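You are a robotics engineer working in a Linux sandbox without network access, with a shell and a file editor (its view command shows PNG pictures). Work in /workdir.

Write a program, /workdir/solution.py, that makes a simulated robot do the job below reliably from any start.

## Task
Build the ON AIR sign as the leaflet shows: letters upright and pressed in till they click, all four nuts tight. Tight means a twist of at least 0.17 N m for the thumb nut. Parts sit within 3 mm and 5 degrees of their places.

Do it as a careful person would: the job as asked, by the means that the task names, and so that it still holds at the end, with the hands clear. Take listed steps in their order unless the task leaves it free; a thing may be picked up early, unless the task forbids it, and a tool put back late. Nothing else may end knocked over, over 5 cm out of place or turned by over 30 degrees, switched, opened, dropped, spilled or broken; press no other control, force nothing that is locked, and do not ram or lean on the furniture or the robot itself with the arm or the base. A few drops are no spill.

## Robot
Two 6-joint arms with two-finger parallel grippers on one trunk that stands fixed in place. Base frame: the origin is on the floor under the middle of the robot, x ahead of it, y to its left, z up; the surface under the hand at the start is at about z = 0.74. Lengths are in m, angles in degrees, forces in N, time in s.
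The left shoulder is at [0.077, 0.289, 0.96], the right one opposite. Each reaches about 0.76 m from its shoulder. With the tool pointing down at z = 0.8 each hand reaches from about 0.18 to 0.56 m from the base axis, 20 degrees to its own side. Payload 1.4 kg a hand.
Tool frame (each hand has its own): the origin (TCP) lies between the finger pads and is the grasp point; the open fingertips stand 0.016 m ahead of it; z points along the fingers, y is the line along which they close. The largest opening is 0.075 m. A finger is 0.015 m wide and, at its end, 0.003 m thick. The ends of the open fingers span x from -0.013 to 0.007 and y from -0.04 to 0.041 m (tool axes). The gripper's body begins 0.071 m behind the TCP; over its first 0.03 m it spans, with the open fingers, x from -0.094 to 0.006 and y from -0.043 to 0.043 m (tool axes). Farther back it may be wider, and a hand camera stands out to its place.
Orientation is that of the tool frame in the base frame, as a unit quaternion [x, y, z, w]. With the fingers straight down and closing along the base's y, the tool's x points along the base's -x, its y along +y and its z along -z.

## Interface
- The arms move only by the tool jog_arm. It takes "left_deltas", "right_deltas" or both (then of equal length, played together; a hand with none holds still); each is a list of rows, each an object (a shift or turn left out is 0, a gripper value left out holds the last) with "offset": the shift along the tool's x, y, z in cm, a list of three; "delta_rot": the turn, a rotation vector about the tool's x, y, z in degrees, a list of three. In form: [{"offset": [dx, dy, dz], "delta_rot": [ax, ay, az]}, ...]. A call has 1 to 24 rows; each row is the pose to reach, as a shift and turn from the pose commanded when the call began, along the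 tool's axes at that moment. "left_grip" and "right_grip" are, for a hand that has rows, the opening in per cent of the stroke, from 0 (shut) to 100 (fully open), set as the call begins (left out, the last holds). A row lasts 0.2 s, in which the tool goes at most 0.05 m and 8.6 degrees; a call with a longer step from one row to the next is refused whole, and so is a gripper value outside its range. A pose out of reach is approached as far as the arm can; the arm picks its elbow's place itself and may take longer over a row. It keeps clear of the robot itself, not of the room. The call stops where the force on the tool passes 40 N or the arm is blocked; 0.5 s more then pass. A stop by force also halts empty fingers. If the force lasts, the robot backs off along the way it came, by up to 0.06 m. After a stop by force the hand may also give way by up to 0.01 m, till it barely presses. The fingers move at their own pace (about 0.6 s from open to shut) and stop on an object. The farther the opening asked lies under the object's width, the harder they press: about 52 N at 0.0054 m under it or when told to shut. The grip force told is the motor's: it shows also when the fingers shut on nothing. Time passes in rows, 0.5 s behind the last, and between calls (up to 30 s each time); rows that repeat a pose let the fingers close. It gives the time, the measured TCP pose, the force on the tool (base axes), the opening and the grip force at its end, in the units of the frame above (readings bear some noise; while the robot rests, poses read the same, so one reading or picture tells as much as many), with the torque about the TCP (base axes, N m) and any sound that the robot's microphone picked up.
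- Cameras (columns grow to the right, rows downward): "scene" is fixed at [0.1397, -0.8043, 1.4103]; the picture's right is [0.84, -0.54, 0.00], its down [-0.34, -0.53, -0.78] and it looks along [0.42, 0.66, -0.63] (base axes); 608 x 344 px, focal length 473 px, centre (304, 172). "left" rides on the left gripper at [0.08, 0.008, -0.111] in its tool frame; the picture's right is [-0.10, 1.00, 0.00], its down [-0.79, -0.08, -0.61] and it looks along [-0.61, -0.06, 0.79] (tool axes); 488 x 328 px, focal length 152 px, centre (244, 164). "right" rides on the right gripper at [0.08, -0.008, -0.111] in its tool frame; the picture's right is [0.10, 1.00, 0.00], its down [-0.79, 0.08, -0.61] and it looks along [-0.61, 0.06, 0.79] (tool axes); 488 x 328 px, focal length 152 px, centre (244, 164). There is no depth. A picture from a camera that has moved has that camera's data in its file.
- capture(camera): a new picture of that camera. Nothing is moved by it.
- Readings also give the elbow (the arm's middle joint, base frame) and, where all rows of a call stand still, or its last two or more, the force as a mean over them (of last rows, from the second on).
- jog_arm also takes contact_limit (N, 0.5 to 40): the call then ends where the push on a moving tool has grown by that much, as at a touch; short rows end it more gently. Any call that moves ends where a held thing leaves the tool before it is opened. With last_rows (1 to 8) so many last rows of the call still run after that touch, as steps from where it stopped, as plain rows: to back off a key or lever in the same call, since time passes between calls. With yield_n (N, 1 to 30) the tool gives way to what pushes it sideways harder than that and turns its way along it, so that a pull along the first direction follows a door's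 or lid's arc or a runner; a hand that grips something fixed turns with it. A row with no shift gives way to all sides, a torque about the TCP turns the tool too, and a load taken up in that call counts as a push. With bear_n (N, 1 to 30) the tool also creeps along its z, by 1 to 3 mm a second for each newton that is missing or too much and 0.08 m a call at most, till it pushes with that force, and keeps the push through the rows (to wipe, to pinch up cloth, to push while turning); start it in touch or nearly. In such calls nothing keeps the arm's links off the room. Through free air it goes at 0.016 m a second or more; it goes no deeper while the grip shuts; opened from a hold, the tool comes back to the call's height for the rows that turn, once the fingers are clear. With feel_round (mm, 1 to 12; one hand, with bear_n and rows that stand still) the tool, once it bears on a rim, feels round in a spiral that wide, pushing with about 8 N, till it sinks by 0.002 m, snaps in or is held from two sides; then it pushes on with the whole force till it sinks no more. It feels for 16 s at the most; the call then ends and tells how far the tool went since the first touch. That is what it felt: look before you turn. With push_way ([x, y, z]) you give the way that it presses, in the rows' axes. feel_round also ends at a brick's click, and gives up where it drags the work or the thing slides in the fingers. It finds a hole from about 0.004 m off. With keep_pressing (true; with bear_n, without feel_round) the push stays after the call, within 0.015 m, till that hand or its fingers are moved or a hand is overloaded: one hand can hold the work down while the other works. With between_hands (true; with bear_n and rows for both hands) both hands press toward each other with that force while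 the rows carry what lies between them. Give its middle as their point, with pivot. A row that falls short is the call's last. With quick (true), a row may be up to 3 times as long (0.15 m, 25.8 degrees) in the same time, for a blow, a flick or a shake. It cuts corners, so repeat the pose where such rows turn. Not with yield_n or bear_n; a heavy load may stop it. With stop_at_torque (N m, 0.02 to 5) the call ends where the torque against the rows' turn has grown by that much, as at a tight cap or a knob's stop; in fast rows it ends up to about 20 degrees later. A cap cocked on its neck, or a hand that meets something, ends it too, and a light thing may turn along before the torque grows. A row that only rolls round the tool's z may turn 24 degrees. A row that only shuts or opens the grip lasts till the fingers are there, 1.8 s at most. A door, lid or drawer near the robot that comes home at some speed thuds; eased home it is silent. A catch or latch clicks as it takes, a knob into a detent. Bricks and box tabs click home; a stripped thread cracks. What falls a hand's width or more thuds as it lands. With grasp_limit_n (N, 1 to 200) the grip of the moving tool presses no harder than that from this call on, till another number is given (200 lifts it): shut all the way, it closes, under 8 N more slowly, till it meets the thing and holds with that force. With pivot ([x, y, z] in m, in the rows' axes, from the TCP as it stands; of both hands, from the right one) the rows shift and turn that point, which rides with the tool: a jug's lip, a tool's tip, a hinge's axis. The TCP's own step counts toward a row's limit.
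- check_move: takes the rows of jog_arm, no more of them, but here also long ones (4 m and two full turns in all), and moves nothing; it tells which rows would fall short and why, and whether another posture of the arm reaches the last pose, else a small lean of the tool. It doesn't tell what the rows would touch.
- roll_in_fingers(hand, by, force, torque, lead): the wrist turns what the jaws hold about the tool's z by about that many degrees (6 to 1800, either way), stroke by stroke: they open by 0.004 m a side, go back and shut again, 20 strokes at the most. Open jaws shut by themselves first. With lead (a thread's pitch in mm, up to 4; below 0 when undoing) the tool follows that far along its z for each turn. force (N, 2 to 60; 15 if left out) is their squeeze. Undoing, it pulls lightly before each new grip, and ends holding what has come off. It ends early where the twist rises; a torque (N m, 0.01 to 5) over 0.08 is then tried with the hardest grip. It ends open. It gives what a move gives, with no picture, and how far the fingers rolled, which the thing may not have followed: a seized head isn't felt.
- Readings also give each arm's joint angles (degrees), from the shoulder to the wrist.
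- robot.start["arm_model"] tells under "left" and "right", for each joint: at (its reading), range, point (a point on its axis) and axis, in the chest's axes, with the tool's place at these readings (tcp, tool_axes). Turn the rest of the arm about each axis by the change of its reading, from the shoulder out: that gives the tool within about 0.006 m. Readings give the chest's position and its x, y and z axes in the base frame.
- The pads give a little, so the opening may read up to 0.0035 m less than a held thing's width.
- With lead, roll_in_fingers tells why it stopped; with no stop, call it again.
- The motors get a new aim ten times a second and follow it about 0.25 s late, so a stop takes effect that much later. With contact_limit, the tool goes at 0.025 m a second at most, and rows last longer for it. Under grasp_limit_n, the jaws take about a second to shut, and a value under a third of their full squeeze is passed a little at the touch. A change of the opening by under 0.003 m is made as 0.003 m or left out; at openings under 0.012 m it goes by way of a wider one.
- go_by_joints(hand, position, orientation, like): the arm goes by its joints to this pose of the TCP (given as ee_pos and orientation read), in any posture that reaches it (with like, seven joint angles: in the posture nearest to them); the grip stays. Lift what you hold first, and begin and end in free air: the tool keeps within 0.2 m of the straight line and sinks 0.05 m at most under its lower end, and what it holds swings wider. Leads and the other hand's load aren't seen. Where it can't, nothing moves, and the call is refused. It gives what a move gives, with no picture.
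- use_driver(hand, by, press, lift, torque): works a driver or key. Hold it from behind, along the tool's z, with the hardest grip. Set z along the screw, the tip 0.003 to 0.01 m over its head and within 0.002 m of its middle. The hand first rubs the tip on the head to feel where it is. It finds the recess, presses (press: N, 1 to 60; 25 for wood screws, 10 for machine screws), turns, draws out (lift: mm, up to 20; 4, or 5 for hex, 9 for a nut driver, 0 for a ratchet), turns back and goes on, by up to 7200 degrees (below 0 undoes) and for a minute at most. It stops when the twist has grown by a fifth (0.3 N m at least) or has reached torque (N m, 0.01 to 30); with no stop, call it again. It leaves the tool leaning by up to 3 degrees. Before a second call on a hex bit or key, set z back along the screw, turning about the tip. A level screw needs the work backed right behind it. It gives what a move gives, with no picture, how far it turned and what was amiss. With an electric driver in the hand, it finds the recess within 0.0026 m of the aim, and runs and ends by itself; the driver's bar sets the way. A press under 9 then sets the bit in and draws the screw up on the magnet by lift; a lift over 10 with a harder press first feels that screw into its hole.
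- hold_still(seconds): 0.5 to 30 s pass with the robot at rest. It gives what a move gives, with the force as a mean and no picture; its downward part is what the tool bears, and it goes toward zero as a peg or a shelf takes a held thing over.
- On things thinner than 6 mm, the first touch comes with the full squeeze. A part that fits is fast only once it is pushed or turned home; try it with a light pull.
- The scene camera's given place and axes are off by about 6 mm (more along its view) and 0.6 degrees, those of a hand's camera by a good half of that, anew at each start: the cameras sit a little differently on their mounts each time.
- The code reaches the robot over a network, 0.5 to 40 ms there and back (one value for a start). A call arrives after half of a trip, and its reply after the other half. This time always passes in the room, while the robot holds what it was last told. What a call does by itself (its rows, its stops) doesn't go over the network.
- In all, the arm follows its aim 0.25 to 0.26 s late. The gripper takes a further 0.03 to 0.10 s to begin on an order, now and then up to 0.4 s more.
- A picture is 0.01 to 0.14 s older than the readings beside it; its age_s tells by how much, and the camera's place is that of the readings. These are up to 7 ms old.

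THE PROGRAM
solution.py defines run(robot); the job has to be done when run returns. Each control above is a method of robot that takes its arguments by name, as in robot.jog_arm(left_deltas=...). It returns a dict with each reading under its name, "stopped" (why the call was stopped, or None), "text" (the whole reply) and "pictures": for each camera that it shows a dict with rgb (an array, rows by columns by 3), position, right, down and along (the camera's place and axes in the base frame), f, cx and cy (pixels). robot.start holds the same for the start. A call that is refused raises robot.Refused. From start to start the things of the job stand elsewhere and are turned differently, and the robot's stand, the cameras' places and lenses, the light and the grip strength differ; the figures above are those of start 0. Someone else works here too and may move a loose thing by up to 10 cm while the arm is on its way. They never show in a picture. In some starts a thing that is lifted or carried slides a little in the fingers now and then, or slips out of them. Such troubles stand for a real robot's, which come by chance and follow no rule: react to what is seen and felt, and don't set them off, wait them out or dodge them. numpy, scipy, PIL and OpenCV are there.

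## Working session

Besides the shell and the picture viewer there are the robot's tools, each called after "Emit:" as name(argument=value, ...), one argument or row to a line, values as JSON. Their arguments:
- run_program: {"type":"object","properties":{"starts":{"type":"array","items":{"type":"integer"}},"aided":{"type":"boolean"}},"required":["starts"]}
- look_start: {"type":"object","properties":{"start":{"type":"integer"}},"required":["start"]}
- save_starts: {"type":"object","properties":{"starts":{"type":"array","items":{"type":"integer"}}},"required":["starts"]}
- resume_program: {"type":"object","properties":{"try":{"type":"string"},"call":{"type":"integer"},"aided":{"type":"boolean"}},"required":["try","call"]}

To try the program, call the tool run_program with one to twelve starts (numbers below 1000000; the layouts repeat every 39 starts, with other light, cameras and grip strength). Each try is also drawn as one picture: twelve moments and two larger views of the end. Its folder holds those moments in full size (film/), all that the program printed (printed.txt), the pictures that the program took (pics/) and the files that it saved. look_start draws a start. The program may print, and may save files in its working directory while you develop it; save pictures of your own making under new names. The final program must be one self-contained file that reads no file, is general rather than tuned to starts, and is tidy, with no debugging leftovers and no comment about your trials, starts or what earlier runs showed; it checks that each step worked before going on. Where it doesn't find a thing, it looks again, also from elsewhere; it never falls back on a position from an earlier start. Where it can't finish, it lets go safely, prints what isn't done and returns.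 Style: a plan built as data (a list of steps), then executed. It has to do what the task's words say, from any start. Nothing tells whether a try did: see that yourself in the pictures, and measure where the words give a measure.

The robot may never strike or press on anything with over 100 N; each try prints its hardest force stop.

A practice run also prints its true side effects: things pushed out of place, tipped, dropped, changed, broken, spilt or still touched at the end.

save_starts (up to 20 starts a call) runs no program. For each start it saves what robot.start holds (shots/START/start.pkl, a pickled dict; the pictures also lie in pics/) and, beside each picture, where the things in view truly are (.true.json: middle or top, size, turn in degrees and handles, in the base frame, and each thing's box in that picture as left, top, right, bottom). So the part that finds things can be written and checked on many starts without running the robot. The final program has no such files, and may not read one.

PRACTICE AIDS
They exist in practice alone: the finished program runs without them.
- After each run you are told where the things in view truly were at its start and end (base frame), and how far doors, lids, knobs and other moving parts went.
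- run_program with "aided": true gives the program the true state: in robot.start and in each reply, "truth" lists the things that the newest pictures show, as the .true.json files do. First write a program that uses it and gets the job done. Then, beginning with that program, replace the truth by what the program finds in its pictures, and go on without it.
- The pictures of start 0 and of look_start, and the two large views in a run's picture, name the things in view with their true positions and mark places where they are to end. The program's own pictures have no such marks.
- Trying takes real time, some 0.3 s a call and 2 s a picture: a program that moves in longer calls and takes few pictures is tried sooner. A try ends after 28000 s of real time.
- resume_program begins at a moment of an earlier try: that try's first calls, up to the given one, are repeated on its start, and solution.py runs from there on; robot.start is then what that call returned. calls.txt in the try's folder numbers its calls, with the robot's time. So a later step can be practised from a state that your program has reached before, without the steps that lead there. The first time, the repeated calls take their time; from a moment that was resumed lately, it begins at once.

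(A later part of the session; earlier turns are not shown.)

```bash
cd /workdir; cat src/a_geometry.py src/b_vision.py
```

```text
"""Builds the ON AIR sign: five letter tiles, four sleeves, the clear cover, four thumb nuts.

The hand cameras first calibrate both arms on the sign case and find the parts. Each part is then
picked, measured in the fingers, set on its place by sight and feel, and checked.
Poses are 4 x 4 matrices in the base frame; lengths are in metres and angles in degrees.
"""
import functools
import itertools
from dataclasses import dataclass

import cv2
import numpy as np
from scipy import ndimage, spatial, special
from scipy.spatial.transform import Rotation

# ---------------------------------------------------------------------------------------------
# Poses
# ---------------------------------------------------------------------------------------------

X, Y, Z = 0, 1, 2


def turn(axis, degrees):
    """The pose (or poses) turned about one of the axes."""
    angle = np.radians(degrees)
    pose = np.zeros(np.shape(angle) + (4, 4))
    i, j = (axis + 1) % 3, (axis + 2) % 3
    pose[..., axis, axis] = pose[..., 3, 3] = 1.0
    pose[..., i, i] = pose[..., j, j] = np.cos(angle)
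    pose[..., j, i], pose[..., i, j] = np.sin(angle), -np.sin(angle)
    return pose


def shift(x=0.0, y=0.0, z=0.0):
    pose = np.eye(4)
    pose[:3, 3] = x, y, z
    return pose


def frame(rotation, position):
    pose = shift(*position)
    pose[:3, :3] = rotation
    return pose


def small_motion(step):
    """The pose for three shifts followed by a rotation vector in degrees."""
    return frame(Rotation.from_rotvec(step[3:], degrees=True).as_matrix(), step[:3])


def as_step(pose):
    """The inverse of small_motion, for one pose or several."""
    rotation = Rotation.from_matrix(pose[..., :3, :3]).as_rotvec(degrees=True)
    return np.concatenate([pose[..., :3, 3], rotation], axis=-1)


def inverse(pose):
    return np.linalg.inv(pose)


def carry(pose, points):
    """Points given in the frame of a pose (or of several), in the outer frame."""
    return np.asarray(points) @ np.swapaxes(pose[..., :3, :3], -1, -2) + (
        pose[..., None, :3, 3] if pose.ndim > 2 else pose[:3, 3])


def place_of(pose):
    return pose[..., :3, 3]


def yaw_of(pose):
    return np.degrees(np.arctan2(pose[1, 0], pose[0, 0]))


def lean_of(pose):
    """How far the z axis of a pose leans from the vertical."""
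    return np.degrees(np.arccos(np.clip(pose[2, 2], -1, 1)))


def wrapped(degrees, period=360.0):
    return (degrees + period / 2) % period - period / 2


def norm(vectors):
    return np.linalg.norm(vectors, axis=-1)


def flat_gap(a, b):
    """The distance between two poses, seen from above."""
    return norm(a[:2, 3] - b[:2, 3])


def between(a, b, count):
    """Poses in even steps from a (left out) to b."""
    step = as_step(inverse(a) @ b)
    return np.array([a @ small_motion(step * (i + 1) / count) for i in range(count)])


def box_corners(low, high):
    return np.array(list(itertools.product(*zip(low, high))), float)


def circle(radius, z, count=24):
    angle = np.linspace(0, 2 * np.pi, count, endpoint=False)
    return np.c_[radius * np.cos(angle), radius * np.sin(angle), np.full(count, z)]


def along(line, spacing):
    """Points about `spacing` apart on a polyline, and the line's direction at each."""
    points, directions = [], []
    for a, b in zip(line[:-1], line[1:]):
        count = max(1, round(norm(b - a) / spacing))
        points.append(a + np.outer((np.arange(count) + 0.5) / count, b - a))
        directions.append(np.tile((b - a) / norm(b - a), (count, 1)))
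    return np.vstack(points), np.vstack(directions)


# ---------------------------------------------------------------------------------------------
# The kit. Each part's origin is under its middle; x runs along the words, y up the letters.
# ---------------------------------------------------------------------------------------------

TABLE = 0.74
CASE_TOP = 0.022
CASE = box_corners((-0.180, -0.054, 0.0043), (0.180, 0.054, CASE_TOP))
POCKET_FLOOR = 0.018
POCKETS = {"O": -0.116, "N": -0.064, "A": 0.012, "I": 0.064, "R": 0.116}
PADS = np.array([(x, y, 0.0181) for x in (-0.00836, 0.00836) for y in (-0.0132, 0.0132)])
PAD_WIDTH = 0.008
STUDS = [(x, y) for x in (-0.162, 0.162) for y in (0.036, -0.036)]
STUD_TOP = 0.057
STUD_RADIUS = 0.003

TILE_HEIGHT = 0.014
TILE = box_corners((-0.021, -0.026, 0), (0.021, 0.026, TILE_HEIGHT))
TUBE_HEIGHT = 0.0162
TUBE_WIDTH = 0.0052
STROKES_MM = {
    "O": [[(12 * np.cos(a), 18 * np.sin(a)) for a in np.linspace(0, 2 * np.pi, 25)]],
    "N": [[(-11, -18), (-11, 18), (11, -18), (11, 18)]],
    "A": [[(-13, -18), (0, 18), (13, -18)], [(-8.5, -6), (8.5, -6)]],
    "I": [[(0, -18), (0, 18)], [(-8, 18), (8, 18)], [(-8, -18), (8, -18)]],
    "R": [[(-11, -18), (-11, 18), (2, 18), (8, 15.5), (11, 9), (8, 2), (2, -1), (-11, -1)],
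          [(-1, -1), (11, -18)]],
}
STROKES = {letter: [np.c_[np.array(line) / 1000, np.full(len(line), TUBE_HEIGHT)] for line in lines]
           for letter, lines in STROKES_MM.items()}
SAME_UPSIDE_DOWN = "ONI"
LETTER_COLOURS = {"O": (0.95, 0.37, 0.37), "N": (1.05, 0.65, 0.35), "A": (1.12, 1.03, 0.42),
                  "I": (0.43, 0.87, 0.52), "R": (0.40, 0.68, 1.09)}
BRASS = (1.0, 0.65, 0.15)


@dataclass(frozen=True)
class Ring:
    """A round part with a bore; below `waist` it narrows to a collar."""
    radius: float
    height: float
    bore: float
    waist: float = 0.0


RINGS = {"sleeve": Ring(0.009, 0.020, 0.0035), "nut": Ring(0.0123, 0.015, 0.003, 0.004)}

COVER_THICKNESS = 0.005
COVER_WEIGHT = 2.3
COVER = box_corners((-0.180, -0.054, -COVER_THICKNESS / 2), (0.180, 0.054, COVER_THICKNESS / 2))
PANE = box_corners((-0.1755, -0.0495, COVER_THICKNESS / 2), (0.1755, 0.0495, COVER_THICKNESS / 2))[::2]
BORDER = [box_corners((*low, COVER[0, 2]), (*high, COVER[-1, 2])) * (sign, sign, 1) for sign in (-1, 1)
          for low, high in (((-0.18, 0.049), (0.18, 0.054)), ((0.175, -0.054), (0.18, 0.054)))]
COVER_IN_STAND = shift(z=0.062) @ turn(X, -90)
COVER_SEAT = CASE_TOP + RINGS["sleeve"].height
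NUT_SEAT = COVER_SEAT + COVER_THICKNESS
STAND = box_corners((-0.102, -0.028, 0), (0.102, 0.028, 0.024))

# ---------------------------------------------------------------------------------------------
# The arms as built. Joints: base, shoulder, elbow, wrist pitch, wrist yaw, wrist roll.
# ---------------------------------------------------------------------------------------------

SIDES = {"left": 1.0, "right": -1.0}
UPPER_ARM, FOREARM, WRIST, HAND = (0, 0, 0.264), (0.245, 0, 0.06), (0, 0, -0.074), (-0.044, 0, -0.1663)
JOINT_LOW = np.array([-100.0, -88, 19, -88, 2, -118])
JOINT_HIGH = np.array([100.0, 118, 175, 88, 178, 118])
DOWN = turn(Y, 180)
STROKE = 0.075


def foot_of(side):
    return np.array([0.06, 0.3 * side, 0.96])


def forward(side, joints):
    """The tool pose, and the places of shoulder, elbow, wrist pitch and wrist yaw."""
    q = np.moveaxis(np.asarray(joints, float), -1, 0)
    shoulder = shift(*foot_of(side)) @ turn(Z, -side * q[0]) @ shift(0.02)
    elbow = shoulder @ turn(Y, q[1]) @ shift(*UPPER_ARM)
    pitch = elbow @ turn(Y, q[2] - 90) @ shift(*FOREARM)
    yaw = pitch @ turn(Y, q[3] - 90) @ shift(*WRIST)
    tool = yaw @ turn(X, side * (q[4] - 90)) @ turn(Z, side * q[5]) @ shift(*HAND) @ DOWN
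    return tool, np.stack([place_of(link) for link in (shoulder, elbow, pitch, yaw)], axis=-2)


def backward(side, tool):
    """The joint angles for a tool pose (or several); NaN where it is out of reach."""
    wrist = tool @ DOWN @ inverse(shift(*HAND))
    x, y, z = np.moveaxis(place_of(wrist) - foot_of(side), -1, 0)
    heading = np.degrees(np.arctan2(y, x))
    local = turn(Z, -heading) @ wrist
    yaw = np.arcsin(np.clip(-local[..., 1, 2], -1, 1))
    pitch = np.arctan2(local[..., 0, 2], local[..., 2, 2])
    roll = np.arctan2(local[..., 1, 0], local[..., 1, 1])
    out, up = np.hypot(x, y) - 0.02 - WRIST[2] * np.sin(pitch), z - WRIST[2] * np.cos(pitch)
    upper, fore = norm(UPPER_ARM), norm(FOREARM)
    cosine = (out ** 2 + up ** 2 - upper ** 2 - fore ** 2) / (2 * upper * fore)
    bend = np.arccos(np.where(np.abs(cosine) < 1, cosine, np.nan))
    shoulder = np.degrees(np.arctan2(out, up) - np.arctan2(fore * np.sin(bend), upper + fore * cosine))
    elbow = np.degrees(bend + np.arctan2(FOREARM[2], FOREARM[0]))
    return np.stack([-side * heading, shoulder, elbow, np.degrees(pitch) - shoulder - elbow + 180,
                     90 + side * np.degrees(yaw), side * np.degrees(roll)], axis=-1)


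def joint_room(joints):
    """Degrees left to the nearest joint limit; negative where a pose cannot be reached."""
    room = np.minimum(joints - JOINT_LOW, JOINT_HIGH - joints).min(axis=-1)
    return np.nan_to_num(room, nan=-99.0)


def gravity_load(side, joints):
    """The torque of the arm's own weight on each joint, roughly."""
    tool, links = forward(side, joints)
    shoulder, elbow, pitch, yaw = np.moveaxis(links, -2, 0)
    middles = [(shoulder + elbow) / 2, (elbow + pitch) / 2, (pitch + yaw) / 2, yaw + 0.06 * tool[..., :3, 2]]
    weights = [11.8, 9.8, 3.9, 8.8]
    heading = turn(Z, -side * np.asarray(joints)[..., 0])
    outward, across = heading[..., :3, 0], heading[..., :3, 1]
    load = np.zeros(np.shape(joints))
    for joint, pivot in enumerate((shoulder, elbow, pitch)):
        lever = sum(w * (middle - pivot) for w, middle in zip(weights[joint:], middles[joint:]))
        load[..., joint + 1] = (lever * outward).sum(-1)
    yaw_axis = np.cross(across, (pitch - yaw) / norm(WRIST))
    load[..., 4] = side * (np.cross(middles[3] - yaw, (0, 0, -weights[3])) * yaw_axis).sum(-1)
    return load


def camera_mount(side):
    """Where the hand camera is meant to sit in the tool frame."""
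    right, down, ahead = (-0.0973 * side, 0.9953, 0), (-0.787, -0.0768 * side, -0.6122), (-0.6094, -0.0598 * side, 0.7906)
    return frame(Rotation.from_matrix(np.array([right, down, ahead]).T).as_matrix(), (0.0803, 0.0079 * side, -0.1106))


# A finger's outline in the tool frame, with y counted outward from its gripping face.
FINGER_FRONT = np.array([(5.9, 3.5, 10), (6.2, 4.7, 2), (5.2, 7.4, -9), (6.5, 8.9, -17), (6.0, 14.5, -29),
                         (6.0, 20.8, -44)]) / 1000
FINGER_BACK = np.array([(-6.3, 0.2, 14), (-11.7, 0.2, 8), (-18.4, 0.2, 0), (-29.4, 1.0, -12),
                        (-39.8, 1.7, -23.5)]) / 1000
FINGER = np.array([(-8, 0, 17), (5, 0, 17), (-8, 3, 17), (5, 3, 17), (6, 22, -43), (6, 26, -71), (6, 0, -71),
                   (-94, 0, -71), (-94, 26, -71)]) / 1000
GRIPPER_BODY = box_corners((-0.094, -0.043, -0.101), (0.007, 0.043, -0.060))


def on_finger(points, sign, opening):
    """Points of a finger's outline in the tool frame, for the finger on one side."""
    return (points + (0, opening / 2, 0)) * (1, sign, 1)


# ---------------------------------------------------------------------------------------------
# Pictures, and fitting the outline of a known thing to them
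# ---------------------------------------------------------------------------------------------

class View:
    """A hand camera's picture, white-balanced on the table, and the pose it was taken from."""

    def __init__(self, picture, camera, tool, opening, joints=None, slack=0.0):
        self.camera, self.tool, self.opening, self.joints, self.slack = camera, tool, opening, joints, slack
        self.focus = picture["f"]
        self.centre = np.array([picture["cx"], picture["cy"]]) - 0.5
        raw = np.asarray(picture["rgb"], np.float32)
        self.height, self.width = raw.shape[:2]
        self.gripper = np.zeros(raw.shape[:2], np.uint8)
        for shape in [on_finger(FINGER, sign, opening) for sign in (-1, 1)] + [GRIPPER_BODY]:
            self.blot(self.gripper, carry(tool, shape))
        self.rgb = raw / self.table_colour(raw)
        self.grey = self.rgb.mean(axis=2)

    def table_colour(self, raw):
        grid = np.mgrid[0.2:0.72:0.01, -0.6:0.6:0.01, TABLE:TABLE + 0.001].reshape(3, -1).T
        pixels = self.project(grid)
        pixels = pixels[self.sees(pixels, self.gripper)]
        colours = self.sample(raw, pixels) if len(pixels) > 30 else raw[::4, ::4].reshape(-1, 3)
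        low, high = np.percentile(colours.min(axis=1), (60, 90))
        bright = (colours.min(axis=1) >= low) & (colours.min(axis=1) <= high)
        return np.maximum(np.median(colours[bright], axis=0), 40).astype(np.float32)

    def project(self, points):
        local = (np.asarray(points) - place_of(self.camera)) @ self.camera[:3, :3]
        depth = local[..., 2:]
        pixels = np.clip(local[..., :2] / np.maximum(depth, 1e-4) * self.focus, -1e4, 1e4) + self.centre
        return np.where(depth > 0.01, pixels, -1e4)

    def on_plane(self, pixel, z):
        ray = self.camera[:3, :3] @ np.append((pixel - self.centre) / self.focus, 1)
        return place_of(self.camera) + ray * (z - self.camera[2, 3]) / ray[2]

    def sees(self, pixels, hidden, border=2):
        column, row = np.moveaxis(np.rint(pixels).astype(int), -1, 0)
        inside = (column >= border) & (column < self.width - border) & (row >= border) & (row < self.height - border)
        return inside & (hidden[row.clip(0, self.height - 1), column.clip(0, self.width - 1)] == 0)

    def sharpness(self, point):
        """Pixels per millimetre on a level surface at a point, in the worse direction."""
        pixels = self.project(point + np.array([(0, 0, 0), (1e-3, 0, 0), (0, 1e-3, 0)]))
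        return np.linalg.svd(pixels[1:] - pixels[0], compute_uv=False)[1]

    def blot(self, mask, corners, border=2):
        """Marks a convex thing in a mask."""
        pixels = self.project(corners)
        if pixels.min() > -5e3:
            hull = cv2.convexHull(np.rint(pixels).astype(np.int32))
            cv2.fillConvexPoly(mask, hull, 1)
            cv2.polylines(mask, [hull], True, 1, 2 * border + 1)

    def hiding(self, shapes):
        """The mask of what the gripper and these convex things hide."""
        mask = self.gripper.copy()
        for corners in shapes:
            self.blot(mask, corners)
        return mask

    @staticmethod
    def sample(image, pixels):
        flat = pixels.reshape(-1, 2).astype(np.float32)
        rows = np.resize(flat, (len(flat) // 1024 + 1, 1024, 2))
        values = cv2.remap(image, rows, None, cv2.INTER_CUBIC, borderMode=cv2.BORDER_REPLICATE)
        return values.reshape((-1,) + image.shape[2:])[:len(flat)].reshape(pixels.shape[:-1] + image.shape[2:])

    def colour(self, rgb):
        """How strongly each pixel shows a colour; greys give zero."""
        direction = np.array(rgb, np.float32) - np.mean(rgb, dtype=np.float32)
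        return self.rgb @ (direction / (direction @ direction))

    def tint(self):
        """The pale blue-green cast that the cover gives to what lies behind it."""
        red, green, blue = np.moveaxis(self.rgb, -1, 0)
        return (green - red) / (green + red + 0.2) * 10 * (np.abs(blue - green) < 0.1)


@dataclass
class Marks:
    """Points on lines of a thing, in its own frame. A line of no width is an edge that is bright on
< truncated lines 349-432 >
...ure."""
    pose, prior = start, inverse(covariance)
    probes = np.array([1e-5] * 3 + [1e-2] * 3)
    for reach in reaches:
        groups = marks_at(pose, reach)
        measured = [measure(view, pose, marks, reach) for marks in groups]
        points, normals, targets, found = (np.concatenate(part) for part in zip(*measured))
        group = np.repeat(np.arange(len(groups)), [len(part[0]) for part in measured])
        noise = np.array([marks.noise for marks in groups])[group]

        def errors(at):
            return targets - (view.project(carry(at, points)) * normals).sum(axis=1)

        for scale in (reach, reach / 2, reach / 4, reach / 4):
            error = errors(pose)
            slopes = np.array([error - errors(pose @ small_motion(step)) for step in np.diag(probes)]).T / probes
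            weights = found / noise ** 2 / (1 + (error / max(scale, 0.4)) ** 2) ** 2
            information = slopes.T @ (slopes * weights[:, None])
            pull = slopes.T @ (weights * error) - prior @ as_step(inverse(start) @ pose)
            pose = pose @ small_motion(np.linalg.solve(information + prior, pull))
    agreed = found & (np.abs(errors(pose)) < 0.8)
    return Fit(pose, information, np.bincount(group, minlength=len(groups)),
               np.bincount(group[agreed], minlength=len(groups)))


def fit_fingers(view, covariance):
    """Where the fingers truly are, as seen by their own camera."""
    nothing = np.zeros_like(view.gripper)
    marks = []
    for sign in (-1, 1):
        for line, way in ((FINGER_FRONT, -sign), (FINGER_BACK, sign)):
            marks.append(Marks(*along(on_finger(line, sign, view.opening)[::way], 0.003), view.grey, nothing))
    return fit_pose(view, lambda pose, reach: marks, view.tool, covariance, (8, 4, 2, 1.5))


def fit_tile(view, letter, start, covariance, reaches=(4, 2, 1.5), body=True):
    """The first group of marks is the letter, the second the dark body against the table."""
    tubes, darkness = letter_marks(view, letter, view.gripper), -view.grey

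    def marks_at(pose, reach):
        hidden = view.hiding([carry(pose, np.vstack(STROKES[letter]))])
        return [tubes] + [outline(view, pose, TILE, darkness, hidden, 0.004, contrast=0.2)] * body

    return fit_pose(view, marks_at, start, covariance, reaches)


@dataclass
class Painting:
    """A ring's fitted pose, the colours of its bore, top and wall as shares of the background's, that
    background's colour, and the share of the contrast that these four leave unexplained."""
    pose: np.ndarray
    bore: np.ndarray
    top: np.ndarray
    wall: np.ndarray
    ground: np.ndarray
    unexplained: float


def fit_ring(view, kind, start, sigma, hidden, margin=0.005):
    """Shifts a ring until four flat colours best explain the pixels within `margin` of it. `sigma` is
    how far it may be off along its own axes. Returns None where it is hidden."""
    ring, offset = RINGS[kind], np.zeros(3)
    outer = view.project(carry(start, np.vstack([circle(ring.radius + 0.009, z, 8) for z in (0, ring.height)])))
    low, high = np.floor(outer.min(axis=0)).astype(int), np.ceil(outer.max(axis=0)).astype(int) + 1
    if (high - low).max() > 200 or not view.sees(view.project(carry(start, (0, 0, ring.height))), hidden):
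        return None
    pixels = np.stack(np.meshgrid(*(np.arange(a, b) for a, b in zip(low, high))), axis=-1)
    camera, visible = inverse(start) @ view.camera, view.sees(pixels, hidden)
    rays = np.dstack([(pixels - view.centre) / view.focus, np.ones(pixels.shape[:2])]) @ camera[:3, :3].T

    def within(radius, distance):
        return special.ndtr((radius - distance) / (0.8 * np.hypot(*np.gradient(distance)) + 1e-9))

    def shares(at):
        eye = place_of(camera) - at
        top, foot = (eye[:2] + rays[..., :2] * (z - eye[2]) / rays[..., 2:] for z in (ring.height, ring.waist))
        down = foot - top
        nearest = norm(top + down * np.clip(-(top * down).sum(-1) / ((down ** 2).sum(-1) + 1e-12), 0, 1)[..., None])
        bore, face, body = within(ring.bore, norm(top)), within(ring.radius, norm(top)), within(ring.radius, nearest)
        near = within(ring.radius + margin, nearest if margin > 0 else norm(top)) > 0.3
        return np.stack([bore, face - bore, (body - face).clip(0), 1 - body], axis=-1), near

    for _ in range(6):
        parts, near = shares(offset)
        use = near & visible
        if use.sum() < max(0.4 * near.sum(), 12):
            return None
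        parts, rgb = parts[use], view.rgb[pixels[use][:, 1], pixels[use][:, 0]]
        mean = rgb.mean(axis=0)
        colours = mean + np.linalg.solve(parts.T @ parts + 0.05 * np.eye(4), parts.T @ (rgb - mean))
        error = (rgb - parts @ colours).ravel()
        slopes = np.array([((shares(offset + step)[0][use] - parts) @ colours).ravel() for step in 1e-4 * np.eye(3)]) / 1e-4
        weighted = slopes / (error ** 2 + 2 * error.var() + 1e-4) / 3
        prior = 1 / np.broadcast_to(sigma, 3) ** 2
        offset = offset + np.linalg.solve(weighted @ slopes.T + np.diag(prior), weighted @ error - prior * offset)
    bore, top, wall = colours[:3] / np.maximum(colours[3], 0.05)
    return Painting(start @ shift(*offset), bore, top, wall, colours[3], error.var() / (rgb - mean).var())


def is_ring(kind, painting):
    """Whether a painting shows a ring of this kind against the table."""
    if painting is None or painting.ground.min() < 0.5 or np.ptp(painting.ground) > 0.13 * painting.ground.max():
        return False
    bore, top, wall = painting.bore, painting.top, painting.wall
    if kind == "nut":
        return painting.unexplained < 0.45 and 26 < hue_of(top) < 85 and np.ptp(top) > 0.22
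    return painting.unexplained < 0.4 and bore.mean() < 0.75 * top.mean() and top.mean() > 0.45 and (
        np.ptp(top) < 0.3 * top.max() and (wall.mean() > 0.4 or top.mean() > 1))


def fit_case(view, start, covariance, letters, others, reaches):
    """The first group of marks is the case's outline. One for each pocket follows: its gold pads, or
    its tile if it is among `letters`. `others` are the corners of things that may hide them."""
    darkness, gold, hidden = -view.grey, view.rgb[..., 0].copy(), view.hiding(others)
    crossing = np.repeat(np.eye(3)[:2], len(PADS), axis=0)
    tubes = {letter: letter_marks(view, letter, hidden, (POCKETS[letter], 0, POCKET_FLOOR)) for letter in letters}

    def marks_at(pose, reach):
        tiles = [carry(pose @ shift(POCKETS[letter], 0, POCKET_FLOOR), TILE) for letter in letters]
        behind = view.hiding(others + tiles)
        marks = [outline(view, pose, CASE, darkness, behind, 0.008, contrast=0.2, noise=0.7)]
        for letter, x in POCKETS.items() if reach <= 4 else ():
            pads = Marks(np.tile(PADS + (x, 0, 0), (2, 1)), crossing, gold, behind, PAD_WIDTH, noise=0.15)
            marks.append(tubes.get(letter, pads))
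        return marks

    return fit_pose(view, marks_at, start, covariance, reaches)


class Plan:
    """A view redrawn from above on a level plane; rows run along x and columns along y."""

    def __init__(self, view, z, cell, low=(0.12, -0.72), high=(0.88, 0.72)):
        self.view, self.z, self.cell, self.low = view, z, cell, np.array(low)
        x, y = np.meshgrid(*(np.arange(a, b, cell, np.float32) for a, b in zip(low, high)), indexing="ij")
        self.pixels = view.project(np.stack([x, y, np.full_like(x, z)], axis=-1)).astype(np.float32)
        self.seen = view.sees(self.pixels, view.gripper)

    def draw(self, image):
        return cv2.remap(image, self.pixels, None, cv2.INTER_LINEAR, borderMode=cv2.BORDER_REPLICATE)

    def pose(self, index, yaw=0.0):
        """The pose on the table under a cell."""
        return shift(*(self.low + self.cell * np.array(index)), TABLE) @ turn(Z, yaw)


def stencil(reach, cell, yaw=0.0):
    """The cells of a square round a thing's middle, as x and y in the thing's turned frame."""
    steps = np.arange(-round(reach / cell), round(reach / cell) + 1) * cell
    x, y = np.meshgrid(steps, steps, indexing="ij")
    c, s = np.cos(np.radians(yaw)), np.sin(np.radians(yaw))
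    return c * x + s * y, c * y - s * x


def mean_under(image, mask):
    """The mean of an image under a mask, for every place of the mask."""
    return cv2.filter2D(image, -1, (mask / mask.sum()).astype(np.float32), borderType=cv2.BORDER_CONSTANT)


def find_case(view, doubt, letters=""):
    """Searches a picture for the case, a dark oblong with bright table round it. `doubt` is how far
    the camera's pose may be off, as a share of its worst."""
    plan = Plan(view, TABLE + CASE_TOP / 2, 0.006)
    dark = (np.clip((0.55 - plan.draw(view.grey)) / 0.15, -1, 1) * plan.seen).astype(np.float32)
    guesses = []
    for yaw, scale in itertools.product(range(0, 180, 5), (1 - 0.12 * doubt, 1, 1 + 0.12 * doubt)):
        x, y = stencil(0.24, plan.cell, yaw)
        outside = np.maximum(np.abs(x) - CASE[-1, 0] * scale, np.abs(y) - CASE[-1, 1] * scale)
        score = mean_under(dark, outside < 0) - mean_under(dark, (outside > 0.006) & (outside < 0.03))
        index = np.unravel_index(score.argmax(), score.shape)
        guesses.append((score.max(), plan.pose(index, yaw)))
    pose = max(guesses, key=lambda guess: guess[0])[1]
    covariance = spread((0.02, 0.02, 0.001 + 0.03 * doubt), (0.3 + 4 * doubt, 0.3 + 4 * doubt, 5))
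    fits = [fit_case(view, pose @ turn(Z, flip), covariance, letters, [], (12, 8, 5, 3, 2, 1.5)) for flip in (0, 180)]
    worse, better = sorted(fits, key=lambda fit: fit.agreed[1:].sum())
    return better if better.agreed[1:].sum() >= max(14, worse.agreed[1:].sum() + 6) and better.share() > 0.6 else None


def hue_of(rgb):
    red, green, blue = np.moveaxis(np.asarray(rgb), -1, 0)
    return np.degrees(np.arctan2(np.sqrt(3) * (green - blue), 2 * red - green - blue))


def peaks(score, least, spacing, most):
    """The cells of the highest local maxima."""
    top = (score > least) & (score >= cv2.dilate(score, np.ones((2 * spacing + 1,) * 2, np.uint8)))
    return np.argwhere(top)[np.argsort(-score[top])[:most]]


@functools.lru_cache(None)
def letter_stencil(letter, cell, yaw):
    x, y = stencil(0.024, cell, yaw)
    strokes = np.vstack([along(line, 0.001)[0] for line in STROKES[letter]])
    gap = np.hypot(x[..., None] - strokes[:, 0], y[..., None] - strokes[:, 1]).min(axis=-1)
    return np.exp(-0.5 * (gap / (0.55 * TUBE_WIDTH)) ** 2).astype(np.float32)


def find_tiles(view, letters, hidden):
    """The tiles of these letters that lie on the table clear of `hidden`, as (letter, pose) pairs."""
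    plan, found = Plan(view, TABLE + TUBE_HEIGHT, 0.002), []
    rgb, disc = plan.draw(view.rgb), np.hypot(*stencil(0.024, plan.cell)) < 0.024
    hue, vivid = hue_of(rgb), view.sees(plan.pixels, hidden) & (np.ptp(rgb, axis=2) > 0.16)
    dark = mean_under((rgb.min(axis=2) < 0.42).astype(np.float32), disc)
    for letter in letters:
        own = vivid & (np.abs(wrapped(hue - hue_of(LETTER_COLOURS[letter]))) < (40 if letter in "IR" else 16))
        share = cv2.GaussianBlur(mean_under(own.astype(np.float32), disc), (0, 0), 2)
        around = mean_under(own.astype(np.float32), np.abs(np.hypot(*stencil(0.05, plan.cell)) - 0.042) < 0.007)
        colour = np.pad(plan.draw(view.colour(LETTER_COLOURS[letter])), 20)
        for row, column in peaks((share - 2 * around) * (dark > 0.25), 0.08, 12, 4):
            matches = np.array([cv2.matchTemplate(colour[row + 3:row + 38, column + 3:column + 38],
                                                  letter_stencil(letter, plan.cell, yaw), cv2.TM_CCOEFF_NORMED)
                                for yaw in range(0, 360, 10)])
            turns, down, across = np.unravel_index(matches.argmax(), matches.shape)
            if matches.max() > 0.62:
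                guess = plan.pose((row + down - 5, column + across - 5), 10 * turns)
                fit = fit_tile(view, letter, guess, spread((0.004, 0.004, 0.001), (0.3, 0.3, 8)), (2.5, 2, 1.5))
                if fit.agreed[0] >= 0.55 * len(letter_marks(view, letter, None).points) and fit.agreed[1] >= 8:
                    found.append((letter, fit.pose))
                    break
    return found


def find_rings(view, kind, hidden):
    """The rings of a kind that stand on the table clear of `hidden`, as (kind, pose) pairs."""
    ring, found = RINGS[kind], []
    plan = Plan(view, TABLE + ring.height, 0.0015)
    radius = np.hypot(*stencil(0.024, plan.cell))
    bright = mean_under((plan.draw(view.rgb).min(axis=2) > 0.55) + np.float32(0.5) * ~plan.seen, radius > 0.016)
    if kind == "nut":
        brass = plan.draw(view.colour(BRASS)).clip(0, 0.5)
        score = mean_under(brass, (radius > ring.bore) & (radius < ring.radius)) - mean_under(brass, radius > 0.018)
    else:
        light, radius = plan.draw(view.grey), np.hypot(*stencil(0.009, plan.cell))
        sectors = [(radius > 0.005) & (radius < 0.009) & (stencil(0.009, plan.cell, yaw)[0] > 0.005) for yaw in range(0, 360, 60)]
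        score = np.min([mean_under(light, sector) for sector in sectors], axis=0) - mean_under(light, radius < 0.002)
    for index in peaks(score * view.sees(plan.pixels, hidden), 0.1 if kind == "nut" else 0.03, 8, 40):
        if view.sharpness(place_of(plan.pose(index))) > 0.22 and bright[tuple(index)] > 0.5:
            painting = fit_ring(view, kind, plan.pose(index), (0.003, 0.003, 1e-5), hidden)
            if is_ring(kind, painting) and all(flat_gap(painting.pose, other) > ring.radius for _, other in found):
                found.append((kind, painting.pose))
    return found


def fit_cover(view, corners, start, covariance, others, reaches):
    """Fits the cover by its outline against the table, or by its pane against its white border."""
    shade, hidden = -view.rgb[..., 0], view.hiding(others)
    return fit_pose(view, lambda pose, reach: [outline(view, pose, corners, shade, hidden, 0.008, contrast=0.07)],
                    start, covariance, reaches)


def find_stand(views):
    """The pose of the stand, from where the views agree on an upright sheet of the cover's tint."""
    layers = []
    for height in (0.025, 0.05, 0.075, 0.1, 0.135):
        plans = [Plan(view, TABLE + height, 0.005) for view in views]
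        votes = sum(np.clip(plan.draw(plan.view.tint()) / 0.4, 0, 1) * plan.seen for plan in plans)
        layers.append((votes / (sum(plan.seen for plan in plans) + 0.5)).astype(np.float32))
    sheet, guesses = np.mean(layers[:-1], axis=0) + np.min(layers[:-1], axis=0) - layers[-1], []
    for yaw in range(0, 180, 3):
        x, y = np.abs(stencil(0.22, plans[0].cell, yaw))
        score = mean_under(sheet, (y < 0.004) & (x < 0.18)) - 0.4 * mean_under(sheet, (y < 0.004) & (np.abs(x - 0.2) < 0.02))
        guesses.append((score.max(), plans[0].pose(np.unravel_index(score.argmax(), score.shape), yaw)))
    score, pose = max(guesses, key=lambda guess: guess[0])
    return pose if score > 0.35 else None
```

```bash
cd /workdir; sed -n 84,172p src/b_vision.py; cat src/c_arm.py
```

```text
@dataclass
class Marks:
    """Points on lines of a thing, in its own frame. A line of no width is an edge that is bright on
    the right of its direction; one with a width is a bright stripe."""
    points: np.ndarray
    directions: np.ndarray
    image: np.ndarray
    hidden: np.ndarray
    width: float = 0.0
    contrast: float = 0.15
    noise: float = 0.5


def outline(view, pose, corners, image, hidden, spacing, **options):
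    """Marks round the silhouette of a convex thing that is brighter than what lies behind it."""
    order = cv2.convexHull(view.project(carry(pose, corners)).astype(np.float32), returnPoints=False).ravel()
    return Marks(*along(corners[np.append(order, order[0])], spacing), image, hidden, **options)


def letter_marks(view, letter, hidden, offset=(0, 0, 0)):
    """Marks along a letter's tubes, clear of where they meet."""
    lines = [along(line, 0.003) for line in STROKES[letter]]
    points, directions = (np.vstack(part) for part in zip(*lines))
    offsets = points[None] - points[:, None]
    across = norm(np.cross(offsets, directions[:, None]))
    alone = ~((norm(offsets) < 1.4 * TUBE_WIDTH) & (across > 0.5 * TUBE_WIDTH)).any(axis=1)
    return Marks(points[alone] + offset, directions[alone], view.colour(LETTER_COLOURS[letter]), hidden,
                 width=TUBE_WIDTH)


def measure(view, pose, marks, reach):
    """Looks across each mark for its line. Returns the marks' points that are in view, their normals
    in the picture, where along the normal the line lies, and whether one was there."""
    points = carry(pose, marks.points)
    directions = marks.directions @ pose[:3, :3].T
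    pixels = view.project(points)
    tangents = view.project(points + 1e-3 * directions) - pixels
    tangents /= norm(tangents)[:, None] + 1e-9
    normals = tangents[:, ::-1] * (-1, 1)
    sideways = np.cross(directions, pose[:3, 2]) * marks.width / 2
    half = np.abs(((view.project(points + sideways) - pixels) * normals).sum(axis=1))
    keep = np.ones(len(points), bool)
    for sign in (-1, 0, 1):
        keep &= view.sees(pixels + sign * normals * (half + 1)[:, None], marks.hidden)
    pixels, tangents, normals, half = pixels[keep], tangents[keep], normals[keep], half[keep]
    steps = np.arange(-2 * reach - 1, 2 * reach + 2) / 2

    def slope(offset):
        distances = (steps + offset[:, None])[..., None, None] * normals[:, None, None]
        strip = pixels[:, None, None] + distances + np.array([-0.7, 0, 0.7])[:, None] * tangents[:, None, None]
        return sum(weight * view.sample(marks.image, strip + gap * normals[:, None, None]).mean(axis=2)
                   for gap, weight in ((-1.3, -0.5), (-0.6, -0.5), (0.6, 0.5), (1.3, 0.5)))

    if not keep.any():
        return marks.points[keep], normals, np.zeros(0), np.zeros(0, bool)
    half = np.maximum(half, 0.9) if marks.width else half
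    response = (slope(-half) - slope(half)) / 2 if marks.width else slope(half)
    best = (response * np.exp(-0.5 * (steps / (1.2 * reach)) ** 2))[:, 1:-1].argmax(axis=1) + 1
    rows = np.arange(len(best))
    for _ in range(2):
        best = (best + np.argmax([response[rows, best + k] for k in (-1, 0, 1)], axis=0) - 1).clip(1, len(steps) - 2)
    before, peak, after = (response[rows, best + k] for k in (-1, 0, 1))
    offset = steps[best] + 0.25 * (after - before) / np.maximum(2 * peak - before - after, 1e-6)
    found = (peak > marks.contrast) & (peak >= before) & (peak >= after)
    return marks.points[keep], normals, (pixels * normals).sum(axis=1) + np.where(found, offset, 0), found


@dataclass
class Fit:
    """A fitted pose, what the picture tells of it (in its own axes), and per group of marks how many
    were in view and how many of those agree."""
    pose: np.ndarray
    information: np.ndarray
    seen: np.ndarray
    agreed: np.ndarray

    def share(self, groups=slice(None)):
        return self.agreed[groups].sum() / max(self.seen[groups].sum(), 1)


def spread(shift_sigma, turn_sigma):
    """The covariance of a pose from standard deviations along and about its axes."""
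    return np.diag(np.r_[np.broadcast_to(shift_sigma, 3), np.broadcast_to(turn_sigma, 3)] ** 2.0)


def fit_pose(view, marks_at, start, covariance, reaches=(4, 2, 1.5)):
    """Moves a thing from its expected pose until its marks lie on the lines in the picture."""
    pose, prior = start, inverse(covariance)
    probes = np.array([1e-5] * 3 + [1e-2] * 3)


# ---------------------------------------------------------------------------------------------
# An arm: its true pose, and moves that allow for the friction in its joints
# ---------------------------------------------------------------------------------------------

# How an arm differs from its readings: the joints' offsets, their give per N m of the arm's own weight,
# the slack in the base joint, and the misplacement of the arm's foot and of the tool.
OFFSET, GIVE, SLACK, FOOT, TOOL = slice(0, 6), slice(6, 12), 12, slice(13, 19), slice(19, 25)
FAULT_MEAN = np.r_[np.zeros(6), 0, 0.08, 0.05, 0.8, 0.8, 0, 0.1, 0.01, 0, -0.004, 0, -1.0, 0, np.zeros(6)]
FAULT_SIGMA = np.r_[1, 1, 1, 2.5, 1.5, 2.5, 1e-3, 0.06, 0.06, 0.6, 0.8, 1e-3, 0.06,
                    0.008, 0.008, 0.008, 0.7, 1.0, 0.1, 4e-4, 4e-4, 4e-4, 0.2, 0.2, 0.2]
LAG = np.array([0.11, 0.7, 0.45, 0.38, 0.18, 0.22])
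STIFFNESS = np.radians([80.0, 80, 80, 10, 10, 10])
FREE_FORCE = 3.5
ROW_SHIFT, ROW_TURN, ROWS = 0.044, 7.5, 24
SMALL_PART = circle(0.015, 0.01, 4)


class Setback(Exception):
    """Something went wrong that a fresh try may mend."""


class Arm:
    def __init__(self, robot, name):
        self.robot, self.name, self.side = robot, name, SIDES[name]
        self.fault = FAULT_MEAN.copy()
        self.mount = camera_mount(self.side)
        self.lead = np.zeros(6)
        self.slack = 0.0
        self.load = None
        self.note(robot.start)

    def note(self, reply):
        """Takes in the readings of a reply."""
        reading = frame(Rotation.from_quat(reply[self.name + "_orientation"]).as_matrix(), reply[self.name + "_ee_pos"])
        self.joints = backward(self.side, reading)
        self.opening = reply[self.name + "_gripper_width"]
        self.force = np.array(reply.get(self.name + "_mean force", reply[self.name + "_wrist_force"]))
        self.reply = reply
        return reply

    def true_pose(self, joints, fault=None, slack=None):
        """Where the tool is when the joints read so."""
        fault = self.fault if fault is None else fault
        bent = joints + fault[OFFSET] + fault[GIVE] * gravity_load(self.side, joints)
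        bent[..., 0] -= fault[SLACK] * (self.slack if slack is None else slack)
        foot = shift(*foot_of(self.side))
        return foot @ small_motion(fault[FOOT]) @ inverse(foot) @ forward(self.side, bent)[0] @ small_motion(fault[TOOL])

    @property
    def tool(self):
        return self.true_pose(self.joints)

    def joints_for(self, tool, slack=0.0):
        """The readings at which the tool truly has a pose (or each of several)."""
        foot = shift(*foot_of(self.side))
        ideal = foot @ inverse(foot @ small_motion(self.fault[FOOT])) @ tool @ inverse(small_motion(self.fault[TOOL]))
        bent = backward(self.side, ideal)
        joints = bent - self.fault[OFFSET]
        for _ in range(2):
            joints = bent - self.fault[OFFSET] - self.fault[GIVE] * gravity_load(self.side, joints)
        joints[..., 0] += self.fault[SLACK] * slack
        return joints

    def jacobian(self):
        """The tool's shift and turn (base axes, radians) per radian of each joint."""
        poses = forward(self.side, self.joints + np.vstack([np.zeros(6), 0.01 * np.eye(6)]))[0]
        turns = Rotation.from_matrix(poses[1:, :3, :3] @ poses[0, :3, :3].T).as_rotvec()
        return np.c_[place_of(poses[1:]) - place_of(poses[0]), turns].T / np.radians(0.01)

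    def send(self, aims, opening=None, pace=1.0, rest=1, **options):
        """Moves the joints' aims through these values; tells whether they were all reached."""
        aim, rows = self.joints + self.lead, []
        for target in aims:
            start = rows[-1] if rows else aim
            probe = forward(self.side, np.linspace(start, target, 9))[0]
            steps = as_step(inverse(probe[:-1]) @ probe[1:])
            count = 8 * max(norm(steps[:, :3]).max() / ROW_SHIFT, norm(steps[:, 3:]).max() / ROW_TURN) / pace
            rows += list(np.linspace(start, target, int(count) + 2)[1:])
        rows += [rows[-1]] * rest
        if opening is not None:
            options[self.name + "_grip"] = float(np.clip(100 * opening / STROKE, 0, 100))
        for first in range(0, len(rows), ROWS):
            batch = np.array(rows[first:first + ROWS])
            steps = as_step(inverse(forward(self.side, aim)[0]) @ forward(self.side, batch)[0])
            options[self.name + "_deltas"] = [{"offset": list(100 * s[:3]), "delta_rot": list(s[3:])} for s in steps]
            reply = self.note(self.robot.jog_arm(**options))
            if reply["stopped"] or "out of reach" in reply["text"]:
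                self.lead = np.zeros(6)
                return False
            aim = batch[-1]
        self.lead = aim - self.joints
        return True

    def follow(self, path, **options):
        """Moves the joints through these readings, each aim leading by what its joint will lag."""
        last, lead, aims = self.joints, self.lead, []
        for joints in path:
            moves = np.abs(joints - last) > 0.012
            lead = np.where(moves, np.sign(joints - last) * LAG, lead)
            self.slack = np.clip(self.slack + (joints[0] - last[0]) / 0.1, -1, 1) if moves[0] else self.slack
            aims += [last + lead] * bool(not aims and moves.any()) + [np.where(moves, joints, last) + lead]
            last = np.where(moves, joints, last)
        done = self.send(aims, **options)
        if done and norm(self.force) < FREE_FORCE + (COVER_WEIGHT if self.load and self.load.kind == "cover" else 0):
            self.lead = lead.clip(-LAG, LAG)
        return done

    def line(self, goal, start=None, spacing=0.012):
        """The readings along the straight way to a tool pose."""
        start = self.tool if start is None else start
        step = as_step(inverse(start) @ goal)
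        return self.joints_for(between(start, goal, 1 + int(max(norm(step[:3]) / spacing, norm(step[3:]) / 6))), self.slack)

    def glide(self, goal, **options):
        path = self.line(goal)
        if joint_room(path).min() < 0:
            raise Setback("a place is out of reach")
        return self.follow(path, **options)

    def miss(self, goal, points=SMALL_PART):
        """How far these points on the tool lie from where a goal has them: sideways, and up or down."""
        errors = carry(self.tool, points) - carry(goal, points)
        return np.array([norm(errors[:, :2]).max(), abs(errors[:, 2].mean())])

    def alight(self, goal, tolerance, points=SMALL_PART):
        """Comes down on a pose from just above, where the joints' friction is best foreseen; tells whether it was met."""
        for attempt in range(6):
            for height in (0.014, 0.005, 0):
                self.glide(shift(z=height) @ goal)
            if (self.miss(goal, points) < np.array(tolerance) * (1 + 0.2 * attempt)).all():
                return True
        return False

    def grip(self, opening, force=200):
        """Opens or shuts the fingers where they are."""
        self.send([self.joints + self.lead], opening, rest=0, grasp_limit_n=force)

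    def give_under(self, force, point):
        """How far beyond the joints their aims must lie for the tool to push so at a point."""
        wrench = np.r_[force, np.cross(point - place_of(self.tool), force)]
        return self.jacobian().T @ wrench / STIFFNESS

    def picture(self):
        return self.aim_view(View(self.robot.capture(camera=self.name)["pictures"][self.name], self.tool @ self.mount,
                                  self.tool, self.opening, self.joints, self.slack))

    def aim_view(self, view):
        """Gives a view of this arm the pose that the calibration now tells."""
        view.tool = self.true_pose(view.joints, slack=view.slack)
        view.camera = view.tool @ self.mount
        return view

    def learn_mount(self, views):
        """Finds the camera's true place on the hand from the fingers in its pictures."""
        covariance = spread(0.003, 0.3)
        for view in views + views[:1]:
            fit = fit_fingers(self.aim_view(view), covariance + spread(3e-4, 0.01))
            if fit.agreed.min() >= 8:
                self.mount = inverse(fit.pose) @ view.camera
                covariance = inverse(inverse(covariance) + fit.information)


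class Calibration:
    """A Kalman filter over both arms' faults and the case's x, y and yaw, fed with views of the case."""
    JITTER = spread(3e-4, 0.07)

    def __init__(self, arms):
        self.arms = arms
        self.state = np.r_[np.tile(FAULT_MEAN, len(arms)), np.zeros(3)]
        self.covariance = np.diag(np.r_[np.tile(FAULT_SIGMA, len(arms)), 1, 1, 100] ** 2)
        self.probes = np.r_[np.tile(FAULT_SIGMA, len(arms)), 1e-3, 1e-3, 0.1] * 0.01

    @staticmethod
    def case_at(state):
        return shift(*state[-3:-1], TABLE) @ turn(Z, state[-1])

    @property
    def case(self):
        return self.case_at(self.state)

    def fault_of(self, arm, state):
        return state[:-3].reshape(len(self.arms), -1)[self.arms.index(arm)]

    def loosen_case(self, distance, degrees, pose=None):
        """Allows for the case having been moved, to about a pose if one is given."""
        self.covariance[-3:, -3:] += np.diag([distance, distance, degrees]) ** 2
        if pose is not None:
            self.state[-3:] = *place_of(pose)[:2], yaw_of(pose)

    def predict(self, arm, view, state):
        """The case in the tool's frame, its slopes by the state, and its scatter from the arm's jitter."""
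        def seen(at):
            return inverse(arm.true_pose(view.joints, self.fault_of(arm, at), view.slack)) @ self.case_at(at)

        case = seen(state)
        slopes = as_step(inverse(case) @ np.array([seen(state + probe) for probe in np.diag(self.probes)])).T / self.probes
        lever = as_step(inverse(case) @ np.array([small_motion(step) for step in 1e-4 * np.eye(6)]) @ case).T / 1e-4
        return case, slopes, lever @ self.JITTER @ lever.T

    def doubt(self, arm, view):
        """The covariance of the case's pose in a view."""
        _, slopes, jitter = self.predict(arm, view, self.state)
        return slopes @ self.covariance @ slopes.T + jitter

    def update(self, arm, view, fit):
        """Learns from the case as fitted in a view, and brings the view's pose up to date."""
        measured, state = inverse(view.tool) @ fit.pose, self.state
        for _ in range(3):
            case, slopes, jitter = self.predict(arm, view, state)
            scatter = slopes @ self.covariance @ slopes.T + jitter + 2 * inverse(fit.information + 1e-3 * np.eye(6))
            gain = self.covariance @ slopes.T @ inverse(scatter)
            state = self.state + gain @ (as_step(inverse(case) @ measured) + slopes @ (state - self.state))
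        self.state, self.covariance = state, self.covariance - gain @ scatter @ gain.T
        for each in self.arms:
            each.fault = self.fault_of(each, state)
        return arm.aim_view(view).tool @ measured
```

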